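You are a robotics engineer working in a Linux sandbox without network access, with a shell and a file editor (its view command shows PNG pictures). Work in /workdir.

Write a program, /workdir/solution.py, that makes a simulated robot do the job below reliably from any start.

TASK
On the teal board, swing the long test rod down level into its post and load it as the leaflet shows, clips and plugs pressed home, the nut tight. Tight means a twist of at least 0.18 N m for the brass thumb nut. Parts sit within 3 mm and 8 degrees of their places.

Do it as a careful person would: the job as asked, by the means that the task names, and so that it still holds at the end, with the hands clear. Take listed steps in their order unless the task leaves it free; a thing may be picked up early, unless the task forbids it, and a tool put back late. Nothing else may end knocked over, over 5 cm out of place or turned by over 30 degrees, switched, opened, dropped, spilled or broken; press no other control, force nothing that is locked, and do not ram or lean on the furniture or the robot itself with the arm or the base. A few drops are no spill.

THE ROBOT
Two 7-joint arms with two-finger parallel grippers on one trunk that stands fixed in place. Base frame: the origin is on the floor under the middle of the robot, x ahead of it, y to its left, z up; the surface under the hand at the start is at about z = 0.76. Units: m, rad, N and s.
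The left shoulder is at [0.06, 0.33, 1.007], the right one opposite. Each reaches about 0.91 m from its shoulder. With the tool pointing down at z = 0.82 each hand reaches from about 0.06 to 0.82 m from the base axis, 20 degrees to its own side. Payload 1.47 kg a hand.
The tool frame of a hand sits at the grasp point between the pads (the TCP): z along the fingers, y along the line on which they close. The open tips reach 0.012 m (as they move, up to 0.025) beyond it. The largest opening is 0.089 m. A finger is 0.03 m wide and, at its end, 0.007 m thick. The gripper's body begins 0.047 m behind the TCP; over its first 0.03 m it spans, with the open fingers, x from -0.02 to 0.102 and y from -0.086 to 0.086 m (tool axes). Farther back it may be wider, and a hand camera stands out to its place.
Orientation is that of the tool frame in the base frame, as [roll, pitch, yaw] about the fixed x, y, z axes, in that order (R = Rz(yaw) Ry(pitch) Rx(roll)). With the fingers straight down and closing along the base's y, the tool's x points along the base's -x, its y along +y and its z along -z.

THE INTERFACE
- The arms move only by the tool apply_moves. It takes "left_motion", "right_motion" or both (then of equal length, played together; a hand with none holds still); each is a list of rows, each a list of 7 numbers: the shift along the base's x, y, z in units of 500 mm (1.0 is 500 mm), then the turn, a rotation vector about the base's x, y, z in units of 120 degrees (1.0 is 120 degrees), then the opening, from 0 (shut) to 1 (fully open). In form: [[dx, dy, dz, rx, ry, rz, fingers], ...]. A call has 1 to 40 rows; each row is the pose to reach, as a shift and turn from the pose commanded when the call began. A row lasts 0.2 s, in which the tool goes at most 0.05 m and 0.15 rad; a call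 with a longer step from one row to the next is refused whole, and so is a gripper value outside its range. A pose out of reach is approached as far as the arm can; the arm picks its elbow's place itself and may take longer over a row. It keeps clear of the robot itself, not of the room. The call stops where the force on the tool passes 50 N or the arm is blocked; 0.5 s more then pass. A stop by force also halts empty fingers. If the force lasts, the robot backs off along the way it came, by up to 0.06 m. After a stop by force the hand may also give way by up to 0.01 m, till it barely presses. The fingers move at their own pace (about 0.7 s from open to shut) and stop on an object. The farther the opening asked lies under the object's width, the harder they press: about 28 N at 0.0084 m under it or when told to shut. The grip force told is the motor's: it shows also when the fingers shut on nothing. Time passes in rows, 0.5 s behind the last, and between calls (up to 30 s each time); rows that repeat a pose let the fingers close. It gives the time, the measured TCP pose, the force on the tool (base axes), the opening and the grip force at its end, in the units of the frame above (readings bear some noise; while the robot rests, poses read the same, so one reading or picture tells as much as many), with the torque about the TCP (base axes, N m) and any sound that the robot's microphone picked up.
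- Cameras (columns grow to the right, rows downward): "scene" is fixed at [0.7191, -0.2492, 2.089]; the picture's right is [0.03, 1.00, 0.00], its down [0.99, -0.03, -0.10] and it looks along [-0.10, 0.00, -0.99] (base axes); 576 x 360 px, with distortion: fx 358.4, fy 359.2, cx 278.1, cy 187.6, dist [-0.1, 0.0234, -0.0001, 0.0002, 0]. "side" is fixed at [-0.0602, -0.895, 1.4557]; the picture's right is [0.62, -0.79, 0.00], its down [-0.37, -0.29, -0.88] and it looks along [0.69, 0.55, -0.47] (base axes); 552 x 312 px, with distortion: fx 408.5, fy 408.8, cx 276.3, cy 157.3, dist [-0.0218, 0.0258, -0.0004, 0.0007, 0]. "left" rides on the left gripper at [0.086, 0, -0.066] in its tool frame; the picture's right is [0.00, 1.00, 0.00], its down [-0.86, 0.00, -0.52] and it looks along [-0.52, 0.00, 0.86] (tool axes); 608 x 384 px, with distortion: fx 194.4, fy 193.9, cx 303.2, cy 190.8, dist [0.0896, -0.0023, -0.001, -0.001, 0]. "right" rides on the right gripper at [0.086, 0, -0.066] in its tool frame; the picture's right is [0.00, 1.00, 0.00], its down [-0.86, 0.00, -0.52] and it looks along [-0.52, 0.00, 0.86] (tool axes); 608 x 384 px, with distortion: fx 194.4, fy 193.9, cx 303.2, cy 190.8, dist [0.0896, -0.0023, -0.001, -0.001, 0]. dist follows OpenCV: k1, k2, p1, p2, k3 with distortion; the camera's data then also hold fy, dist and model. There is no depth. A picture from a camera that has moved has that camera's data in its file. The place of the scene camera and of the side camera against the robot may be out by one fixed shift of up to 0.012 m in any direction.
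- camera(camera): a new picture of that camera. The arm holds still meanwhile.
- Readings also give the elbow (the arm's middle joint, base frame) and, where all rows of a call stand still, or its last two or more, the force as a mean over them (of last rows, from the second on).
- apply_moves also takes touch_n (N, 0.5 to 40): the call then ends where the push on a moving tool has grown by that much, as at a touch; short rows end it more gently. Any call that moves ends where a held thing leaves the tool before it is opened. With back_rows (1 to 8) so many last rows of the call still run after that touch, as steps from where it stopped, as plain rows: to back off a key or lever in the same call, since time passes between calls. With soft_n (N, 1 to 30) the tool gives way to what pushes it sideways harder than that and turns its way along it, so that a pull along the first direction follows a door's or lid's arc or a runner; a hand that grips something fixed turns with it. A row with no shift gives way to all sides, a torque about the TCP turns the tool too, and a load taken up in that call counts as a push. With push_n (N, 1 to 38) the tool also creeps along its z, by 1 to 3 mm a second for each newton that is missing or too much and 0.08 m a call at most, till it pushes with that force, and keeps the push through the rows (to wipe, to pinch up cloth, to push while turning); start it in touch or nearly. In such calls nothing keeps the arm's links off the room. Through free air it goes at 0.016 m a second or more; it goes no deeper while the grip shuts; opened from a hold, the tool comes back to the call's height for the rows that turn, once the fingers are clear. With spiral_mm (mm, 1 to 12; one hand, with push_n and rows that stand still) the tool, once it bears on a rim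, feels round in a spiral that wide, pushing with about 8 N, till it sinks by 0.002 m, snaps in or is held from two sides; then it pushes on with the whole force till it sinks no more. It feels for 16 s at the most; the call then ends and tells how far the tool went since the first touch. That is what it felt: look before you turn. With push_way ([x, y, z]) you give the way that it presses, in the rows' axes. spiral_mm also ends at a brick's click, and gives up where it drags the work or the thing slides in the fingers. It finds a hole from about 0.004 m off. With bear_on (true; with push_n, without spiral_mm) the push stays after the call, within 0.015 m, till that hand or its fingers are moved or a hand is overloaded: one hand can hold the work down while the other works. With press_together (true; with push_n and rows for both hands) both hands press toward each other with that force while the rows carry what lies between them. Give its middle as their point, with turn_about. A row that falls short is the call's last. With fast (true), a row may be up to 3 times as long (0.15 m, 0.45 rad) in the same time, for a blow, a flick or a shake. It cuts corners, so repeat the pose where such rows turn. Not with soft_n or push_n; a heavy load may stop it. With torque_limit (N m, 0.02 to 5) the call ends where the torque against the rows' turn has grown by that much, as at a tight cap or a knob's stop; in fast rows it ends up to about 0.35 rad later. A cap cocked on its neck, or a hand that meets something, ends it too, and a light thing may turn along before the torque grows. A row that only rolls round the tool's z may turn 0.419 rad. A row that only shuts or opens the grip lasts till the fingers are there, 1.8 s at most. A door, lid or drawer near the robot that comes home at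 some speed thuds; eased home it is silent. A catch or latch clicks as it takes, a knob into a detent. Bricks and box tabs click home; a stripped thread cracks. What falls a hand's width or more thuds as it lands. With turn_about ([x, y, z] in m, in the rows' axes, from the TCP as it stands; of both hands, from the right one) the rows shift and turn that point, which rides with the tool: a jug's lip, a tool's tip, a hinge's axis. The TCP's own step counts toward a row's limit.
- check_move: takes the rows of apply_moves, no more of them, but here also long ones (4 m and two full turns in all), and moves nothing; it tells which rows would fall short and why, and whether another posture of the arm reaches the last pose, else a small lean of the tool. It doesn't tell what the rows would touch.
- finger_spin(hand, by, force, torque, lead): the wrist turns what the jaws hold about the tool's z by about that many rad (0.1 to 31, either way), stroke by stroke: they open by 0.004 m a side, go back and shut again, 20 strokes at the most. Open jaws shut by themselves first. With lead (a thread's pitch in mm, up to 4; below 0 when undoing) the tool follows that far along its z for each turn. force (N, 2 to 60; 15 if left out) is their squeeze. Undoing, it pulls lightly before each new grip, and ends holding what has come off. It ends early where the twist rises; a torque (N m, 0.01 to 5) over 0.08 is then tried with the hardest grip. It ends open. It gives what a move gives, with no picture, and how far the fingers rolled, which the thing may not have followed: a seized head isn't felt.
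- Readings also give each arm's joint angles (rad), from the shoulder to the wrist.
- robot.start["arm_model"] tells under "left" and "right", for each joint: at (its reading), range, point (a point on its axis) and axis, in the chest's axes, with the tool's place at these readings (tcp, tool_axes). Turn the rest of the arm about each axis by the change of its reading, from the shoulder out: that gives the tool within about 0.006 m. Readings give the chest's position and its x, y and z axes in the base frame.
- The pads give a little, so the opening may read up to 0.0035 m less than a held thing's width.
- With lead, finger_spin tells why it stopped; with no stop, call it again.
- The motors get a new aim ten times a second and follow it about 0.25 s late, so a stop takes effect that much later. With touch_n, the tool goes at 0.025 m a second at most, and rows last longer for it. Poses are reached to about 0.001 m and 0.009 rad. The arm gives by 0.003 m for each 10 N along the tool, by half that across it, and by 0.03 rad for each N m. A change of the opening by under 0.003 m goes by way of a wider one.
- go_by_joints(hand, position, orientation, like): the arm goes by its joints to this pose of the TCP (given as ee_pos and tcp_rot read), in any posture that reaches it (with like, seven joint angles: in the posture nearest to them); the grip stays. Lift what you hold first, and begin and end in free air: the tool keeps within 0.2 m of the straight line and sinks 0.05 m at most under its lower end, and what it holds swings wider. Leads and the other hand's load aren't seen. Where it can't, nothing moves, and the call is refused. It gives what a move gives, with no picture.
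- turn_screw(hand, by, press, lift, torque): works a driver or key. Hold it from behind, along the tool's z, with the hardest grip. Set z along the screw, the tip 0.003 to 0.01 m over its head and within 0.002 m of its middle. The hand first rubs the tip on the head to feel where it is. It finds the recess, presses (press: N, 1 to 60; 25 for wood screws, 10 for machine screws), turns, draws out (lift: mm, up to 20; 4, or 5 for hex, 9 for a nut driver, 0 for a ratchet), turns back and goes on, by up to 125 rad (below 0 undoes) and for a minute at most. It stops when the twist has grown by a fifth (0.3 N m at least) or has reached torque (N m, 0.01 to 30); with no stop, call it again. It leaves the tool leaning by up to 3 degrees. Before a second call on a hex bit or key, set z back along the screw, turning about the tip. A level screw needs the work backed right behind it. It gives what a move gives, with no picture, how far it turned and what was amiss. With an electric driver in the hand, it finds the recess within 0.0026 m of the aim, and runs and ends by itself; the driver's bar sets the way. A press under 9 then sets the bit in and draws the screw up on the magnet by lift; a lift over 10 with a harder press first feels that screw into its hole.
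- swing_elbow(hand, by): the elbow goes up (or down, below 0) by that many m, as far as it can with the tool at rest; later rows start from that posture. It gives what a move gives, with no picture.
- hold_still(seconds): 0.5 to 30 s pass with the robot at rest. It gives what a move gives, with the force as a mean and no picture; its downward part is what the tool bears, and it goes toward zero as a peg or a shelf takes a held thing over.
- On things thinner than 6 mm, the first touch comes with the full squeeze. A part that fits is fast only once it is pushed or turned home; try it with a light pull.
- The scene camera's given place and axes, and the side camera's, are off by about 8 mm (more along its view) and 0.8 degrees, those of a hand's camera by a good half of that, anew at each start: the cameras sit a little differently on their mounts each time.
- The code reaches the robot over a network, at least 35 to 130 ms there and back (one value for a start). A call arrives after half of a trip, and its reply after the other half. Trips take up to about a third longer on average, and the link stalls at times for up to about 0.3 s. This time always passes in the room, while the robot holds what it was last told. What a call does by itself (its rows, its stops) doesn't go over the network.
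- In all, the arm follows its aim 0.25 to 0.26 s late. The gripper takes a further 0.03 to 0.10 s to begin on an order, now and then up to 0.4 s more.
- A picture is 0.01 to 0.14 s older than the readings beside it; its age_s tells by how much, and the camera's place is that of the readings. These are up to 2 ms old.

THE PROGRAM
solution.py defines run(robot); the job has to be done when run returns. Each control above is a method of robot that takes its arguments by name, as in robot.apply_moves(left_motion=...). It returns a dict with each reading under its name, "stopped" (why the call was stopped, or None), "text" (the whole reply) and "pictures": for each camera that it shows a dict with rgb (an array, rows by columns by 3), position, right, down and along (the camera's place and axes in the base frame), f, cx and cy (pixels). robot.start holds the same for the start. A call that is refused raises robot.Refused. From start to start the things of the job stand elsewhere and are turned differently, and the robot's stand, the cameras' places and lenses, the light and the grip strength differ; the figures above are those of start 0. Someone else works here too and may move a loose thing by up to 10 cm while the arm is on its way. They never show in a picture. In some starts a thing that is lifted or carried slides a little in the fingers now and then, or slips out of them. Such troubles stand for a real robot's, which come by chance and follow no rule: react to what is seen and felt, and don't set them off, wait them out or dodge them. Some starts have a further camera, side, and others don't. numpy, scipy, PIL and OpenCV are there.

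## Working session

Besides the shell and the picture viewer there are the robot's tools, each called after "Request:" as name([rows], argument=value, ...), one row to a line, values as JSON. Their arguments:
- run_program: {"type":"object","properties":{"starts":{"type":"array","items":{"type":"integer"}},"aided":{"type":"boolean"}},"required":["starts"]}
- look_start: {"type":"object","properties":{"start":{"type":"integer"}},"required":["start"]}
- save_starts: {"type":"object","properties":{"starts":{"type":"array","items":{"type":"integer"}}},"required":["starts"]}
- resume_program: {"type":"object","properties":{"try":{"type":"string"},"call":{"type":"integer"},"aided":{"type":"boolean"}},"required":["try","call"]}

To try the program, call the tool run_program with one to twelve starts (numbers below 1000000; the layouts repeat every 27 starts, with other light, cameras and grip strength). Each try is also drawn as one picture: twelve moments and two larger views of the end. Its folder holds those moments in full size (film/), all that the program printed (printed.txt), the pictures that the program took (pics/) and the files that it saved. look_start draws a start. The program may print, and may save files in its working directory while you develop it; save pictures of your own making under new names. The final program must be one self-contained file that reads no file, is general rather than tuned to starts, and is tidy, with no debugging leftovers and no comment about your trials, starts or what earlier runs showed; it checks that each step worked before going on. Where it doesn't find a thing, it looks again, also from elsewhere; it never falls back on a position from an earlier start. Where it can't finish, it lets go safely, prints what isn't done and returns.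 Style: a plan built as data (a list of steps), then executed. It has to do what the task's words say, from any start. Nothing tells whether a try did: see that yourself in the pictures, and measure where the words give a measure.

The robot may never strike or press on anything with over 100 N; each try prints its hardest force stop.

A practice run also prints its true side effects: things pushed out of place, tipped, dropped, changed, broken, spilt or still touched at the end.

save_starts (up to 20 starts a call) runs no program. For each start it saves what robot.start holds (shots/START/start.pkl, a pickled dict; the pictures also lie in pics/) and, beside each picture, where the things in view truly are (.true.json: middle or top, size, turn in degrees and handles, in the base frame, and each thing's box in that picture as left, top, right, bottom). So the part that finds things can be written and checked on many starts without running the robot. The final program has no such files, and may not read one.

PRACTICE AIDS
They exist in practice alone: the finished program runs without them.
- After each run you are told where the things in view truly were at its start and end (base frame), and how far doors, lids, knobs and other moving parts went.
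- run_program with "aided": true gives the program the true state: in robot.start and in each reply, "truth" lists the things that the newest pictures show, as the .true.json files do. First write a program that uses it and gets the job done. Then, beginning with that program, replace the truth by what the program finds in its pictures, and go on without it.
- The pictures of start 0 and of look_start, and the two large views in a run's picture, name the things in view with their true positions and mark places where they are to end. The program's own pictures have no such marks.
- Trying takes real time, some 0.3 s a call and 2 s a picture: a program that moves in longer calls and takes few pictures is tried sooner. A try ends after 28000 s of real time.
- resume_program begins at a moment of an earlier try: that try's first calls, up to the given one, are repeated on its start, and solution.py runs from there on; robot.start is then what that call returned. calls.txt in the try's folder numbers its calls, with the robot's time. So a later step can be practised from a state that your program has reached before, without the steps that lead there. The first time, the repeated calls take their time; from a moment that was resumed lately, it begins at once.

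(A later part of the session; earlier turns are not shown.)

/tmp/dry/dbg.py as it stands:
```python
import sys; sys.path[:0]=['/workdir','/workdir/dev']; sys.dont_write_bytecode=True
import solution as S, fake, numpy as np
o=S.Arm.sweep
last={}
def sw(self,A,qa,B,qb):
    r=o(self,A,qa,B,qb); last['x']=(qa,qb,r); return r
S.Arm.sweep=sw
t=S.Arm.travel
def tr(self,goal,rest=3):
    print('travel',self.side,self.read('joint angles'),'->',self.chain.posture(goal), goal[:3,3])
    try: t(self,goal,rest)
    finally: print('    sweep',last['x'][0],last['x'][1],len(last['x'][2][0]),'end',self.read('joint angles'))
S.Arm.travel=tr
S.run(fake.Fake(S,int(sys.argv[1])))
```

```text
truly, at the end (base frame, m): large test weight middle [0.615, 0.065, 0.879], turned -19.0 degrees; medium test weight middle [0.615, 0.065, 0.891], turned -135.0 degrees; small test weight middle [0.615, 0.065, 0.901], turned 3.0 degrees; forked rest post middle [0.615, -0.005, 0.82], turned -90.0 degrees; weight saddle middle [0.615, 0.065, 0.884], turned 90.0 degrees; brass thumb nut middle [0.615, 0.065, 0.913], turned 169.0 degrees; clip-on bubble level middle [0.615, -0.075, 0.868], turned 90.0 degrees; power link plug middle [0.575, -0.244, 0.799], turned 88.0 degrees
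truly, parts that move: long test rod turns from 0 (shut) to 55 (open) degrees: 54.8 at the start, -0.1 to 54.8 on the way, -0.1 at the end; red motor switch turns from -12 (shut) to 12 (open) degrees: 12 at the start, 12 to 12 on the way, 12 at the end; yellow pointer turns from 0 (shut) to 140 (open) degrees: 97 at the start, 97 to 97 on the way, 97 at the end
 nut seat+[0. 0. 0.] a0.0 -> seat+[-0.16  0.09  1.  ] a0.0 1.06,1.02 TRUE-est [ 0.3 -0.1 -1.5] tilt +0
  [1073 #417 p83] home? thumb nut True seat+[-0.16  0.09  1.  ] a0.0 1.02
done: tighten the thumb nut
  [1092 #423 p85] inspect power plug [ -16. -294.  779.] tilt 91 -> [ -15. -294.  778.] tilt 90 1.04,0.94 TRUE-est [ 0.2 -0.   0.1] tilt -0
  [1092 #423 p85] plan  right 1.6 (90, 90, 0, 3.5) stage [-88.   0. 778.] tilt 90
  [1104 #426 p86] confirm 1.12
  [1118 #436 p87] confirm 1.09
  [1122 #439 p88] hold moved 1.6 1.01 w28.0 TRUE-est [-0.4 -0.4  0.8] tilt +1
  [1135 #445 p89] hold moved 0.3 1.03 w28.0 TRUE-est [ 0.3  0.4 -0.2] tilt +2
  [1143 #450 p89] right {'touch_n': 3} F [0.1 0.  0.9] w28.0 [-88.  -0. 779.] tilt 90 | stopped in row 4 (right hand): the force on the tool changed by as much as was asked; the commanded pose now lies on the row's line, as far along as the tool got
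  [1159 #457 p91] inspect power plug [-88.  -0. 779.] tilt 90 -> [-88.  -1. 779.] tilt 90 1.15,0.89 TRUE-est [-0.2 -0.4 -1.1] tilt -0
  [1159 #457 p91] plan  left 5.5 (270, -45, 9, 0) direct
  [1178 #462 p92] confirm 1.08
  [1188 #469 p93] confirm 1.09
  [1192 #472 p94] hold moved 1.2 0.87 w28.5 TRUE-est [ 0.9 -0.1  1.5] tilt -0
  [1204 #478 p95] hold moved 0.1 0.73 w28.5 TRUE-est [ 0.6 -0.1  0.9] tilt +1
  [1212 #483 p95] left {'touch_n': 3} F [-0.8 -0.3 -0.5] w28.1 seat+[-0.2  -0.23 11.32] a0.2 | stopped in row 4 (left hand): the force on the tool changed by as much as was asked; the commanded pose now lies on the row's line, as far along as the tool got
  [1214 #484 p95] left {'push_n': 12, 'spiral_mm': 4} F [-0.1 -0.1  0. ] w28.1 seat+[-0.97  0.1   5.57] a2.1 | the left tool went since the first touch: [-0.0012, 0.0, -0.0061] / stopped in row 3 (left hand): it sank and bears again, or is held from two sides; the commanded pose is now the measured one
  [1218 #487 p96] seen in seat True seat+[-0.52  0.53  6.  ] a0.0 0.77 TRUE-est [ 0.6 -0.5 -1. ] tilt +2
  [1239 #492 p96] right {'touch_n': 4} F [ 1.   0.1 -0.1] w0.2 [ -22.62 -164.26  845.6 ] | stopped in row 6 (right hand): the force on the tool changed by as much as was asked; the commanded pose now lies on the row's line, as far along as the tool got
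  [1244 #493 p96] right {'push_n': 25} F [-7.9 -4.6 24.5] w0.2 [ -20.02 -163.86  842.  ] | heard: snap
  [1245 #495 p97] seen in seat True seat+[ 0.33  0.71 -0.  ] a0.0 0.88 TRUE-est [-0.3  0.3  1. ] tilt +3
done: press the power plug into its socket
done: take the hands clear

start 132: the program did not end by itself; ended at 283 s after 119 calls; force stops 0; side effects: none; picture: runs/015_start132/film.png
truly, at the start (base frame, m): large test weight middle [0.679, 0.261, 0.774], turned -82.0 degrees; medium test weight middle [0.469, 0.164, 0.777], turned -32.0 degrees; small test weight middle [0.521, -0.213, 0.777], turned -94.0 degrees; forked rest post middle [0.625, -0.34, 0.814], turned -90.0 degrees; weight saddle middle [0.553, 0.245, 0.807], turned 163.0 degrees; brass thumb nut middle [0.744, -0.063, 0.772], turned -134.0 degrees; clip-on bubble level middle [0.501, -0.074, 0.786], turned 53.0 degrees; power link plug middle [0.696, -0.35, 0.778], turned -94.0 degrees; long test rod middle [0.615, -0.13, 0.977], turned to 54.8 degrees (shut 0.0, open 55.0); torque stand middle [0.63, -0.08, 0.882], turned -90.0 degrees; torque test kit board middle [0.595, -0.08, 0.775], turned -90.0 degrees
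truly, at the end (base frame, m): large test weight middle [0.679, 0.262, 0.774], turned -82.0 degrees; medium test weight middle [0.469, 0.164, 0.777], turned -32.0 degrees; small test weight middle [0.521, -0.213, 0.777], turned -94.0 degrees; forked rest post middle [0.615, -0.005, 0.82], turned 90.0 degrees; weight saddle middle [0.553, 0.245, 0.807], turned 163.0 degrees; brass thumb nut middle [0.745, -0.063, 0.772], turned -135.0 degrees; clip-on bubble level middle [0.615, -0.075, 0.868], turned 90.0 degrees; power link plug middle [0.696, -0.35, 0.778], turned -94.0 degrees; torque test leaflet middle [0.88, 0.22, 0.893], turned -87.0 degrees; long test rod middle [0.615, -0.068, 0.857], turned to -0.1 degrees (shut 0.0, open 55.0); notepad middle [1.19, 0.31, 0.764], turned -82.0 degrees
truly, parts that move: long test rod turns from 0 (shut) to 55 (open) degrees: 54.8 at the start, -0.1 to 54.8 on the way, -0.1 at the end; red motor switch turns from -12 (shut) to 12 (open) degrees: 12 at the start, 12 to 12 on the way, 12 at the end; yellow pointer turns from 0 (shut) to 140 (open) degrees: 97 at the start, 97 to 97 on the way, 97 at the end
done: find the board and the parts
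  [80 #23 p10] inspect rest post [  30. -260.  814.] tilt 0 -> [  29. -260.  813.] tilt 0 1.04,0.76 TRUE-est [0.3 0.3 1.4] tilt -0
  [80 #23 p10] plan  right 1.7 (180, -15, 5, 10) direct
  [90 #27 p11] confirm 0.94
  [105 #37 p12] confirm 1.00
  [110 #40 p13] hold moved 1.3 0.98 w18.0 TRUE-est [0.1 0.3 0.7] tilt -0
  [128 #47 p14] hold moved 0.1 0.90 w18.0 TRUE-est [0.1 0.3 0.5] tilt -0
  [136 #52 p14] right {'touch_n': 3} F [ 0.4  0.1 -1.8] w18.0 seat+[-0.23  0.19  0.14] a0.2 | heard: snap / stopped in row 6 (right hand): the force on the tool changed by as much as was asked; the commanded pose now lies on the row's line, as far along as the tool got
  [138 #53 p14] right {'push_n': 12} F [-6.3 -2.8 12. ] w18.0 seat+[-0.14  0.22  0.06] a0.3 | 
  [142 #56 p15] seen in seat True seat+[ 0.63  0.39 -0.  ] a0.0 1.05 TRUE-est [-0.9 -0.3  0.3] tilt +0
done: press the rest post into its socket
  [152 #60 p16] rod 54.60000000000005 1.33
  [190 #76 p16] right {'push_n': 10} F [-3.1 -3.7  9.8] w4.5 [ 19.72 106.23 875.  ] | 
  [202 #81 p17] rod 1.7763568394002505e-15 1.01
done: swing the rod down into the post
  [216 #86 p19] inspect bubble level [-94.   7. 787.] tilt 1 -> [-94.   6. 786.] tilt 0 1.11,0.99 TRUE-est [-0.1  0.2 -0.3] tilt -0
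  [216 #86 p19] plan  right 1.6 (90, 15, 0, 5) direct
  [224 #89 p20] confirm 1.18
  [234 #95 p21] confirm 1.07
  [238 #98 p22] hold moved 0.2 0.89 w44.0 TRUE-est [ 0.1  0.3 -0.4] tilt -0
  [248 #104 p23] hold moved 0.1 0.77 w44.0 TRUE-est [-0.1 -0.1 -0.5] tilt -0
  [256 #109 p23] right {'touch_n': 3} F [-1.1  0.8 -0.6] w44.0 seat+[-0.21  0.07 -0.38] a0.2 | heard: snap / stopped in row 6 (right hand): the force on the tool changed by as much as was asked; the commanded pose now lies on the row's line, as far along as the tool got
  [258 #110 p23] right {'push_n': 12} F [-7.1 -2.3 11.2] w44.0 seat+[-0.11  0.17 -0.46] a0.4 | 
  [262 #113 p24] seen in seat True seat+[ 0.49 -0.22 -0.  ] a0.0 0.94 TRUE-est [-0.8  0.3  0.2] tilt +0
done: clip the bubble level onto the rod
  [283 #119 p26] inspect weight saddle [184. 408. 794.] tilt 49 -> [205. 419. 780.] tilt 82 0.85,0.58 TRUE-est [-247.   -94.3   26.6] tilt -82
```

```bash
cd /workdir; ls; ls dev; wc -l dev/s*.py; cat dev/build.sh; ls runs | tail -30
```

```text
dev
pics
runs
shots
solution.py
start0
view
build.sh
c1.py
cal5.py
closea.pk
closeb.pk
d1.py
d2.py
d3.py
d4.py
data.py
dbg.py
dims.py
ex1.py
ex2.py
ex3.py
ex4.py
ex6.py
f1.py
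f2.py
f3.py
f4.py
f5.py
fake.py
g1.py
g2.py
g3.py
g4.py
g5.py
g6.py
g7.py
g8.py
h1.py
l1.py
l2.py
lg.py
lib0.py
lib1.py
m1.py
m2.py
m3.py
m4.py
m5.py
m6.py
m7.py
mont.py
plan3.txt
plan4.txt
plan5.txt
s1_geo.py
s2_arm.py
s3_vis.py
s4_models.py
s5_parts.py
s6_find.py
s7_eyes.py
s8_grasp.py
s9_work.py
sub.py
t1.py
t2.py
tools.py
truths.py
  114 dev/s1_geo.py
  284 dev/s2_arm.py
  278 dev/s3_vis.py
   44 dev/s4_models.py
   76 dev/s5_parts.py
  254 dev/s6_find.py
  276 dev/s7_eyes.py
  229 dev/s8_grasp.py
  323 dev/s9_work.py
    4 dev/sub.py
 1882 total
#!/bin/bash
# build.sh [dbg [extra python line]]
cd /workdir; cat dev/s[1-9]_*.py > solution.py
if [ "$1" = dbg ]; then cat dev/dbg.py >> solution.py; echo "$2" >> solution.py; fi
python3 -B -c "import solution" && wc -l solution.py
011_start63
011_start64
011_start65
011_start66
012_start67
012_start68
012_start69
012_start70
012_start71
012_start72
012_start73
012_start75
012_start76
012_start77
012_start78
012_start79
013_start90
014_start90
015_start108
015_start109
015_start110
015_start112
015_start113
015_start114
015_start115
015_start124
015_start127
015_start128
015_start130
015_start132
```

```bash
cd /workdir; cat dev/s1_geo.py dev/s2_arm.py
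```

```text
import contextlib
import functools
import itertools
import re

import cv2
import numpy as np
from scipy.spatial.transform import Rotation

MM = 0.001
X, Y, Z = np.eye(3)
TABLE, BOARD_TOP = 0.760, 0.772


class Trouble(Exception):
    """A step did not work out; it may be tried again."""


# ---------------------------------------------------------------- poses and boxes

def unit(v):
    v = np.asarray(v, float)
    return v / np.linalg.norm(v, axis=-1, keepdims=True)


def rotation(vector):
    return cv2.Rodrigues(np.asarray(vector, float))[0]


def rotvec(R):
    return Rotation.from_matrix(R[:3, :3]).as_rotvec()


def pose(p=(0, 0, 0), R=None):
    T = np.eye(4)
    T[:3, 3] = p
    if R is not None:
        T[:3, :3] = R
    return T


def turn(axis, degrees):
    return pose(R=rotation(np.asarray(axis) * np.radians(degrees)))


def inverse(T):
    return pose(-T[:3, :3].T @ T[:3, 3], T[:3, :3].T)


def apply(T, points):
    return np.asarray(points, float) @ T[:3, :3].T + T[:3, 3]


def shifted(T, by):
    return pose(by) @ T


def nudged(T, twist):
    """T moved by twist[:3] and turned about its own origin by twist[3:], in the parent's axes."""
    return pose(T[:3, 3] + twist[:3], rotation(twist[3:]) @ T[:3, :3])


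def offset(A, B):
    """The twist that takes pose A to pose B."""
    return np.r_[B[:3, 3] - A[:3, 3], rotvec(B[:3, :3] @ A[:3, :3].T)]


def apart(A, B):
    """Distance (m) and angle (degrees) between two poses."""
    d = offset(A, B)
    return np.linalg.norm(d[:3]), np.degrees(np.linalg.norm(d[3:]))


def axes_from(z, y):
    z = unit(z)
    y = unit(y - z * (z @ y))
    return np.column_stack([np.cross(y, z), y, z])


def attitude(yaw, lean=0.0):
    """Tool pointing down. At yaw 0 the camera is on the robot's side; lean > 0 raises the camera."""
    return turn(Z, yaw) @ turn(Y, lean + 180)


def box(x, y, z, frame=None):
    """A box given by its extents in mm, as a matrix that maps the unit cube onto it."""
    lo, hi = np.sort(np.array([x, y, z], float) * MM).T
    B = pose((lo + hi) / 2, np.diag((hi - lo) / 2))
    return B if frame is None else frame @ B


def beam(a, b, half):
    along = unit(b - a)
    R = axes_from(along, Y if abs(along[1]) < 0.9 else X)
    return pose((a + b) / 2, R * [half, half, np.linalg.norm(b - a) / 2])


def gaps(first, second, within=0.05):
    """Clearance between every pair of boxes (separating axes), capped at `within`."""
    first, second = np.asarray(first), np.asarray(second)
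    out = np.full((len(first), len(second)), within)
    between = first[:, None, :3, 3] - second[None, :, :3, 3]
    bound = np.abs(first[:, None, :3, :3]).sum(-1) + np.abs(second[None, :, :3, :3]).sum(-1)
    i, j = np.nonzero((np.abs(between) - bound).max(-1) < within)
    if len(i):
        a, b = first[i, :3, :3].swapaxes(1, 2), second[j, :3, :3].swapaxes(1, 2)
        ua, ub = unit(a), unit(b)
        lines = np.concatenate([ua, ub, np.cross(ua[:, :, None], ub[:, None]).reshape(-1, 9, 3)], 1)
        lines /= np.maximum(np.linalg.norm(lines, axis=2, keepdims=True), 1e-6)
        spread = np.abs(lines @ np.concatenate([a, b], 1).swapaxes(1, 2)).sum(2)
        gap = np.abs(lines @ between[i, j, :, None])[..., 0] - spread
        out[i, j] = np.minimum(np.where(spread > 1e-5, gap, -1).max(1), within)
    return out


# ---------------------------------------------------------------- the robot

FULL_OPENING = 0.089
MARGIN = 0.014
CAMERA_MOUNT = pose([0.0865, 0, -0.0658], axes_from([-0.5171, 0, 0.8559], np.array([-0.8559, 0, -0.5171])))


def tip_reach(opening):
    """How far the finger tips reach beyond the TCP; they swing forward as they close."""
    return np.sqrt(0.055 ** 2 - (opening / 2 - 0.009) ** 2) - 0.0299


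def hand_boxes(opening):
    """The hand in its tool frame: two finger tips, eight more pieces of the fingers, then body, wrist and camera."""
    w, t = opening / 2 / MM, tip_reach(opening) / MM
    pieces = [(15.5, 0, 7.3, 0, 12), (15.5, 0, 13, 12, 38), (15.5, 0, 18, 38, 50), (15.5, 2, 29, 50, 68),
              (8, 15, 54 - 0.27 * w, 56, 90)]
    fingers = [box((-half, half), (s * (w + inner), s * (w + outer)), (t - far, t - near))
               for half, inner, outer, near, far in pieces for s in (1, -1)]
    return np.array(fingers + [
        box((-22, 30), (-53, 53), (-80, -47)), box((-34, 36), (-53, 53), (-150, -80)),
        box((-38, 38), (-53, 38), (-180, -150)), box((-38, 38), (-38, 38), (-285, -180)),
        box((-56, -28), (-18, 18), (-121, -80)), box((-18, 18), (-13, 13), (-32, -1), CAMERA_MOUNT),
        beam(np.array([0.035, 0, -0.123]), np.array([0.088, 0, -0.089]), 0.006)])


class Chain:
    """Kinematics of one arm, from the model that the robot gives."""

    def __init__(self, start, side):
        model = start["arm_model"][side]
        chest = pose(start["chest position"], np.array(start["chest axes"]).T)
        self.zero = np.array(model["at"])
        self.low, self.high = np.array(model["range"]).T
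        self.points = apply(chest, model["point"])
        self.axes = unit(model["axis"]) @ chest[:3, :3].T
        tool_axes = Rotation.from_matrix(np.array(model["tool_axes"]).T).as_matrix()
        self.tool = chest @ pose(model["tcp"], tool_axes)
        self.column = box((-80, 80), (-80, 80), (-400, 75), pose(self.points[0]))

    def forward(self, q):
        T, points, axes = np.eye(4), np.empty((7, 3)), np.empty((7, 3))
        for i, angle in enumerate(q - self.zero):
            points[i], axes[i] = T[:3, :3] @ self.points[i] + T[:3, 3], T[:3, :3] @ self.axes[i]
            R = rotation(self.axes[i] * angle)
            T = T @ pose(self.points[i] - R @ self.points[i], R)
        return T @ self.tool, points, axes

    def solve(self, goal, q, upright=0.0, rounds=25, endless_roll=False):
        """Joint angles near q that reach the goal, or None; `upright` pulls the elbow to the top."""
        slack = np.r_[np.zeros(6), 9.0 * endless_roll]
        low, high = self.low - slack, self.high + slack
        for _ in range(rounds):
            T, points, axes = self.forward(q)
            miss = np.r_[goal[:3, 3] - T[:3, 3], 0.3 * cv2.Rodrigues(goal[:3, :3] @ T[:3, :3].T)[0][:, 0]]
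            size = np.linalg.norm(miss)
            if size < 5e-4:
                return q
            J = np.vstack([np.cross(axes, T[:3, 3] - points).T, 0.3 * axes.T])
            pull = -upright * min(1.0, size * 20) * q * [0, 0, 1, 0, 0, 0, 0]
            for _ in range(2):
                step = pull + J.T @ np.linalg.solve(J @ J.T + 2e-4 * np.eye(6), miss - J @ pull)
                jammed = ((q <= low + 1e-6) & (step < 0)) | ((q >= high - 1e-6) & (step > 0))
                if not jammed.any():
                    break
                J = J * ~jammed
            q = np.clip(q + step / max(1.0, np.abs(step).max() / 0.5), low, high)
        return None

    def posture(self, goal):
        """The elbow-up posture for a tool pose, or None if there is none well inside the joint ranges."""
        wrist = goal[:3, 3] - 0.247 * goal[:3, 2] - self.points[0]
        if np.linalg.norm(wrist) > 0.74:
            return None
        q = np.array([np.arctan2(wrist[1], wrist[0]) * self.axes[0, 2], -0.1, 0, 2.0, 0, 1.0, 0])
        T, _, axes = self.forward(q)
        q[6] = rotvec(goal[:3, :3] @ T[:3, :3].T) @ axes[6]
        q = self.solve(goal, q, upright=0.5, rounds=30, endless_roll=True)
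        if q is None:
            return None
        q[6] = (q[6] + np.pi) % (2 * np.pi) - np.pi
        return q if self.slack(q) > 0 else None

    def slack(self, q):
        """How far (rad) a posture lies inside the range in which the arm follows rows well."""
        return min(np.minimum(q - self.low, self.high - q).min() - 0.22, q[3] - 0.6, q[5] - 0.25, 0.9 - abs(q[2]))

    def link_boxes(self, q):
        _, p, axes = self.forward(q)
        bend = p[4] + unit(axes[4] * np.sign(axes[4] @ (p[3] - p[4]))) * 0.2
        return np.array([beam(p[6], p[4], 0.05), beam(p[4] - 0.25 * (bend - p[4]), bend, 0.06),
                         beam(bend, p[3], 0.065)])


class Hold:
    """A part in a hand: its pose in the tool's frame, its width between the pads, and whether that pose is only rough."""

    def __init__(self, part, T, width, rough):
        self.part, self.T, self.width, self.rough = part, T, width, rough


class Arm:
    """One arm: its readings, straight moves, and planned travel among obstacles."""

    def __init__(self, robot, side, obstacles):
        self.robot, self.side, self.obstacles = robot, side, obstacles
        self.chain = Chain(robot.start, side)
        self.sign = 1 if side == "left" else -1
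        self.home = pose([0.24, 0.46 * self.sign, 1.06]) @ attitude(90 * self.sign)
        self.reply = robot.start
        self.order = FULL_OPENING
        self.hold = None
        self.trail, self.failures = [], []
        self.clicks = 0

    def read(self, name):
        return np.array(self.reply[f"{self.side}_{name}"])

    @property
    def tool(self):
        return pose(self.read("ee_pos"), Rotation.from_euler("xyz", self.read("tcp_rot")).as_matrix())

    @property
    def opening(self):
        return float(self.read("opening"))

    @property
    def parked(self):
        return apart(self.tool, self.home)[0] < 0.03

    def body(self):
        """Boxes round the whole arm, with room to spare, for the other arm to keep away from."""
        q = self.read("joint angles")
        joints = self.chain.forward(q)[1]
        return np.concatenate([self.tool @ hand_boxes(self.opening), self.chain.link_boxes(q), [beam(joints[0], joints[3], 0.09)]])

    def rows(self, twists, **options):
        """Run rows given as twists from the commanded pose; returns why they stopped, if they did."""
        scale = np.repeat([0.5, np.radians(120)], 3)
        fingers = float(np.clip(self.order / FULL_OPENING, 0, 1))
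        rows = [(np.asarray(twist) / scale).tolist() + [fingers] for twist in twists]
        self.reply = self.robot.apply_moves(**{f"{self.side}_motion": rows}, **options)
        self.clicks += bool(re.search("heard:.*(snap|click)", self.reply["text"]))
        return self.reply["stopped"]

    def push(self, force, seconds=0.6, **options):
        """Press straight down."""
        self.rows([np.zeros(6)] * round(seconds / 0.2), push_n=force, push_way=[0, 0, -1], **options)

    def follow(self, path, rest=0, **options):
        """Run a list of closely spaced poses that begins at the present one."""
        while len(path) > 1:
            far = [i for i, T in enumerate(path) if i > 34 or apart(path[0], T)[1] > 150]
            count = far[0] if far else len(path)
            twists = [offset(path[0], T) for T in path[1:count]]
            stopped = self.rows(twists + twists[-1:] * (rest if count == len(path) else 0), **options)
            if stopped:
                return stopped
            path = path[count - 1:]
        return None

    @staticmethod
    def line(A, B, step=0.04):
        d = offset(A, B)
        count = int(max(np.linalg.norm(d[:3]) / step, np.linalg.norm(d[3:]) / 0.13)) + 1
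        return [nudged(A, d * i / count) for i in range(count + 1)]

    def straight(self, goal, step=0.04, rest=0, **options):
        return self.follow(self.line(self.tool, goal, step), rest, **options)

    def settle(self, goal, within=0.3 * MM):
        """Take out what is left between the measured pose and the goal."""
        for _ in range(4):
            distance, angle = apart(self.tool, goal)
            if distance < within and angle < 0.3:
                break
            self.straight(goal, rest=3)

    def fingers(self, opening):
        self.order = opening
        self.rows([np.zeros(6)] * 3)

    def prepare(self, opening):
        """Open or shut the empty fingers, after leaving any place where they would meet something."""
        if abs(opening - self.order) < MM:
            return
        boxes = self.obstacles(self)
        swept = np.concatenate([hand_boxes(size)[:10] for size in np.linspace(self.opening, opening, 5)])
        if gaps(self.tool @ swept, boxes).min() < 0.008:
            ways = [path for path, _ in self.exits(self.tool, self.read("joint angles"), boxes, self.way_back())
                    if gaps(path[-1] @ swept, boxes).min() > 0.008]
            if not ways or self.follow(ways[0], rest=1):
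                raise Trouble(f"no room for the {self.side} fingers")
        self.fingers(opening)

    def clearance(self, T, q, boxes):
        """The least gap between the boxes and the hand, with its load, and with its arm if a posture is given."""
        mine = [T @ hand_boxes(self.opening)]
        mine += [T @ self.hold.T @ self.hold.part.solids] if self.hold else []
        mine += [] if q is None else [self.chain.link_boxes(q)]
        return gaps(np.concatenate(mine), boxes).min()

    def sweep(self, A, qa, B, qb):
        """Poses and postures from A to B along a straight line in joint space."""
        ends = [offset(self.chain.forward(q)[0], T) for q, T in ((qa, A), (qb, B))]
        count = max(1, int(max(apart(A, B)[0] / 0.04, apart(A, B)[1] / 8)))
        while True:
            shares = np.linspace(0, 1, count + 1)
            joints = [qa + (qb - qa) * s for s in shares]
            path = [nudged(self.chain.forward(q)[0], ends[0] * (1 - s) + ends[1] * s)
                    for q, s in zip(joints, shares)]
            steps = np.array([apart(a, b) for a, b in zip(path, path[1:])]).max(0) / [0.045, 8.0]
            if steps.max() <= 1:
                return path, joints
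            count = int(count * steps.max()) + 1

    def way_back(self):
        return self.line(self.tool, self.trail[-1])[1:] + self.trail[-2::-1] if self.trail else []

    def exits(self, T, q, boxes, trail=()):
        """Ways out of a pose into free air, short ones first, as (path, posture at its end)."""
        here = self.clearance(T, q, boxes)
        ways = [Z, -T[:3, 2], unit(Z - T[:3, 2] - 1.5 * X), unit(0.3 * Z - X), unit(2 * Z + Y), unit(2 * Z - Y), unit(2 * Z + X)]
        paths = [[shifted(T, way * 0.025 * i) for i in range(1, 17)] for way in ways] + [list(trail)]
        found = [([T], q)] if here >= MARGIN else []
        for path in paths:
            at = q
            for i, step in enumerate(path, 1):
                at = self.chain.solve(step, at)
                gap = -1 if at is None else self.clearance(step, at, boxes)
                if gap < min(0.6 * MARGIN, here - 0.5 * MM):
                    break
                if (i % 3 == 2 or i == len(path)) and gap >= MARGIN:
                    found.append(([T] + path[:i], at))
        return sorted(found, key=lambda item: len(item[0]))

    def crossing(self, ways_out, ways_in, boxes, tries):
        """The shortest free path made of a way out, a sweep of the joints, and a way in."""
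        pairs = sorted(itertools.product(ways_out, ways_in), key=lambda ab: len(ab[0][0]) + len(ab[1][0]))
        for (out, qa), (back, qb) in pairs[:tries]:
            path, joints = self.sweep(out[-1], qa, back[-1], qb)
            checks = list(zip(path, joints)) + [(nudged(a, offset(a, b) / 2), None) for a, b in zip(path, path[1:])]
            shuffled = np.random.default_rng(0).permutation(len(checks))
            if all(self.clearance(*checks[i], boxes) >= MARGIN for i in shuffled):
                return out[:-1] + path + back[-2::-1]
        return None

    def route(self, goal):
        """A free path to the goal, direct or by way of a high pose on the arm's own side. None if none is found."""
        q_goal = self.chain.posture(goal)
        if q_goal is None:
            return None
        boxes, start = self.obstacles(self), self.tool
        ways_out, ways_in = self.exits(start, self.read("joint angles"), boxes, self.way_back()), self.exits(goal, q_goal, boxes)
        path = self.crossing(ways_out, ways_in, boxes, 80)
        for place, yaw in itertools.product([(0.28, 0.22, 1.08), (0.36, 0.38, 1.14), (0.40, 0.1, 1.16)], (120, 200, 60, 270)):
            if path or not ways_out or not ways_in:
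                break
            hub = pose(np.multiply(place, [1, self.sign, 1])) @ attitude(yaw * self.sign)
            via = [([hub], self.chain.posture(hub))]
            if via[0][1] is not None:
                first = self.crossing(ways_out, via, boxes, 25)
                last = first and self.crossing(via, ways_in, boxes, 25)
                path = last and first + last[1:]
        return path

    def travel(self, goal, rest=3):
        for _ in range(2):
            path = self.route(goal)
            if path is None:
                self.failures.append(goal)
                raise Trouble(f"no free way for the {self.side} hand")
            stopped = self.follow(path, rest)
            self.trail = path[:1 + int(np.argmin([sum(apart(T, self.tool) * np.array([1, 0.003])) for T in path]))]
            if stopped:
                self.failures.append(goal)
                raise Trouble(f"the {self.side} hand was stopped on its way: {stopped}")
            distance, angle = apart(self.tool, goal)
            if distance < 0.008 and angle < 3:
                return
        self.failures.append(goal)
        raise Trouble(f"the {self.side} hand fell short of its goal")
```

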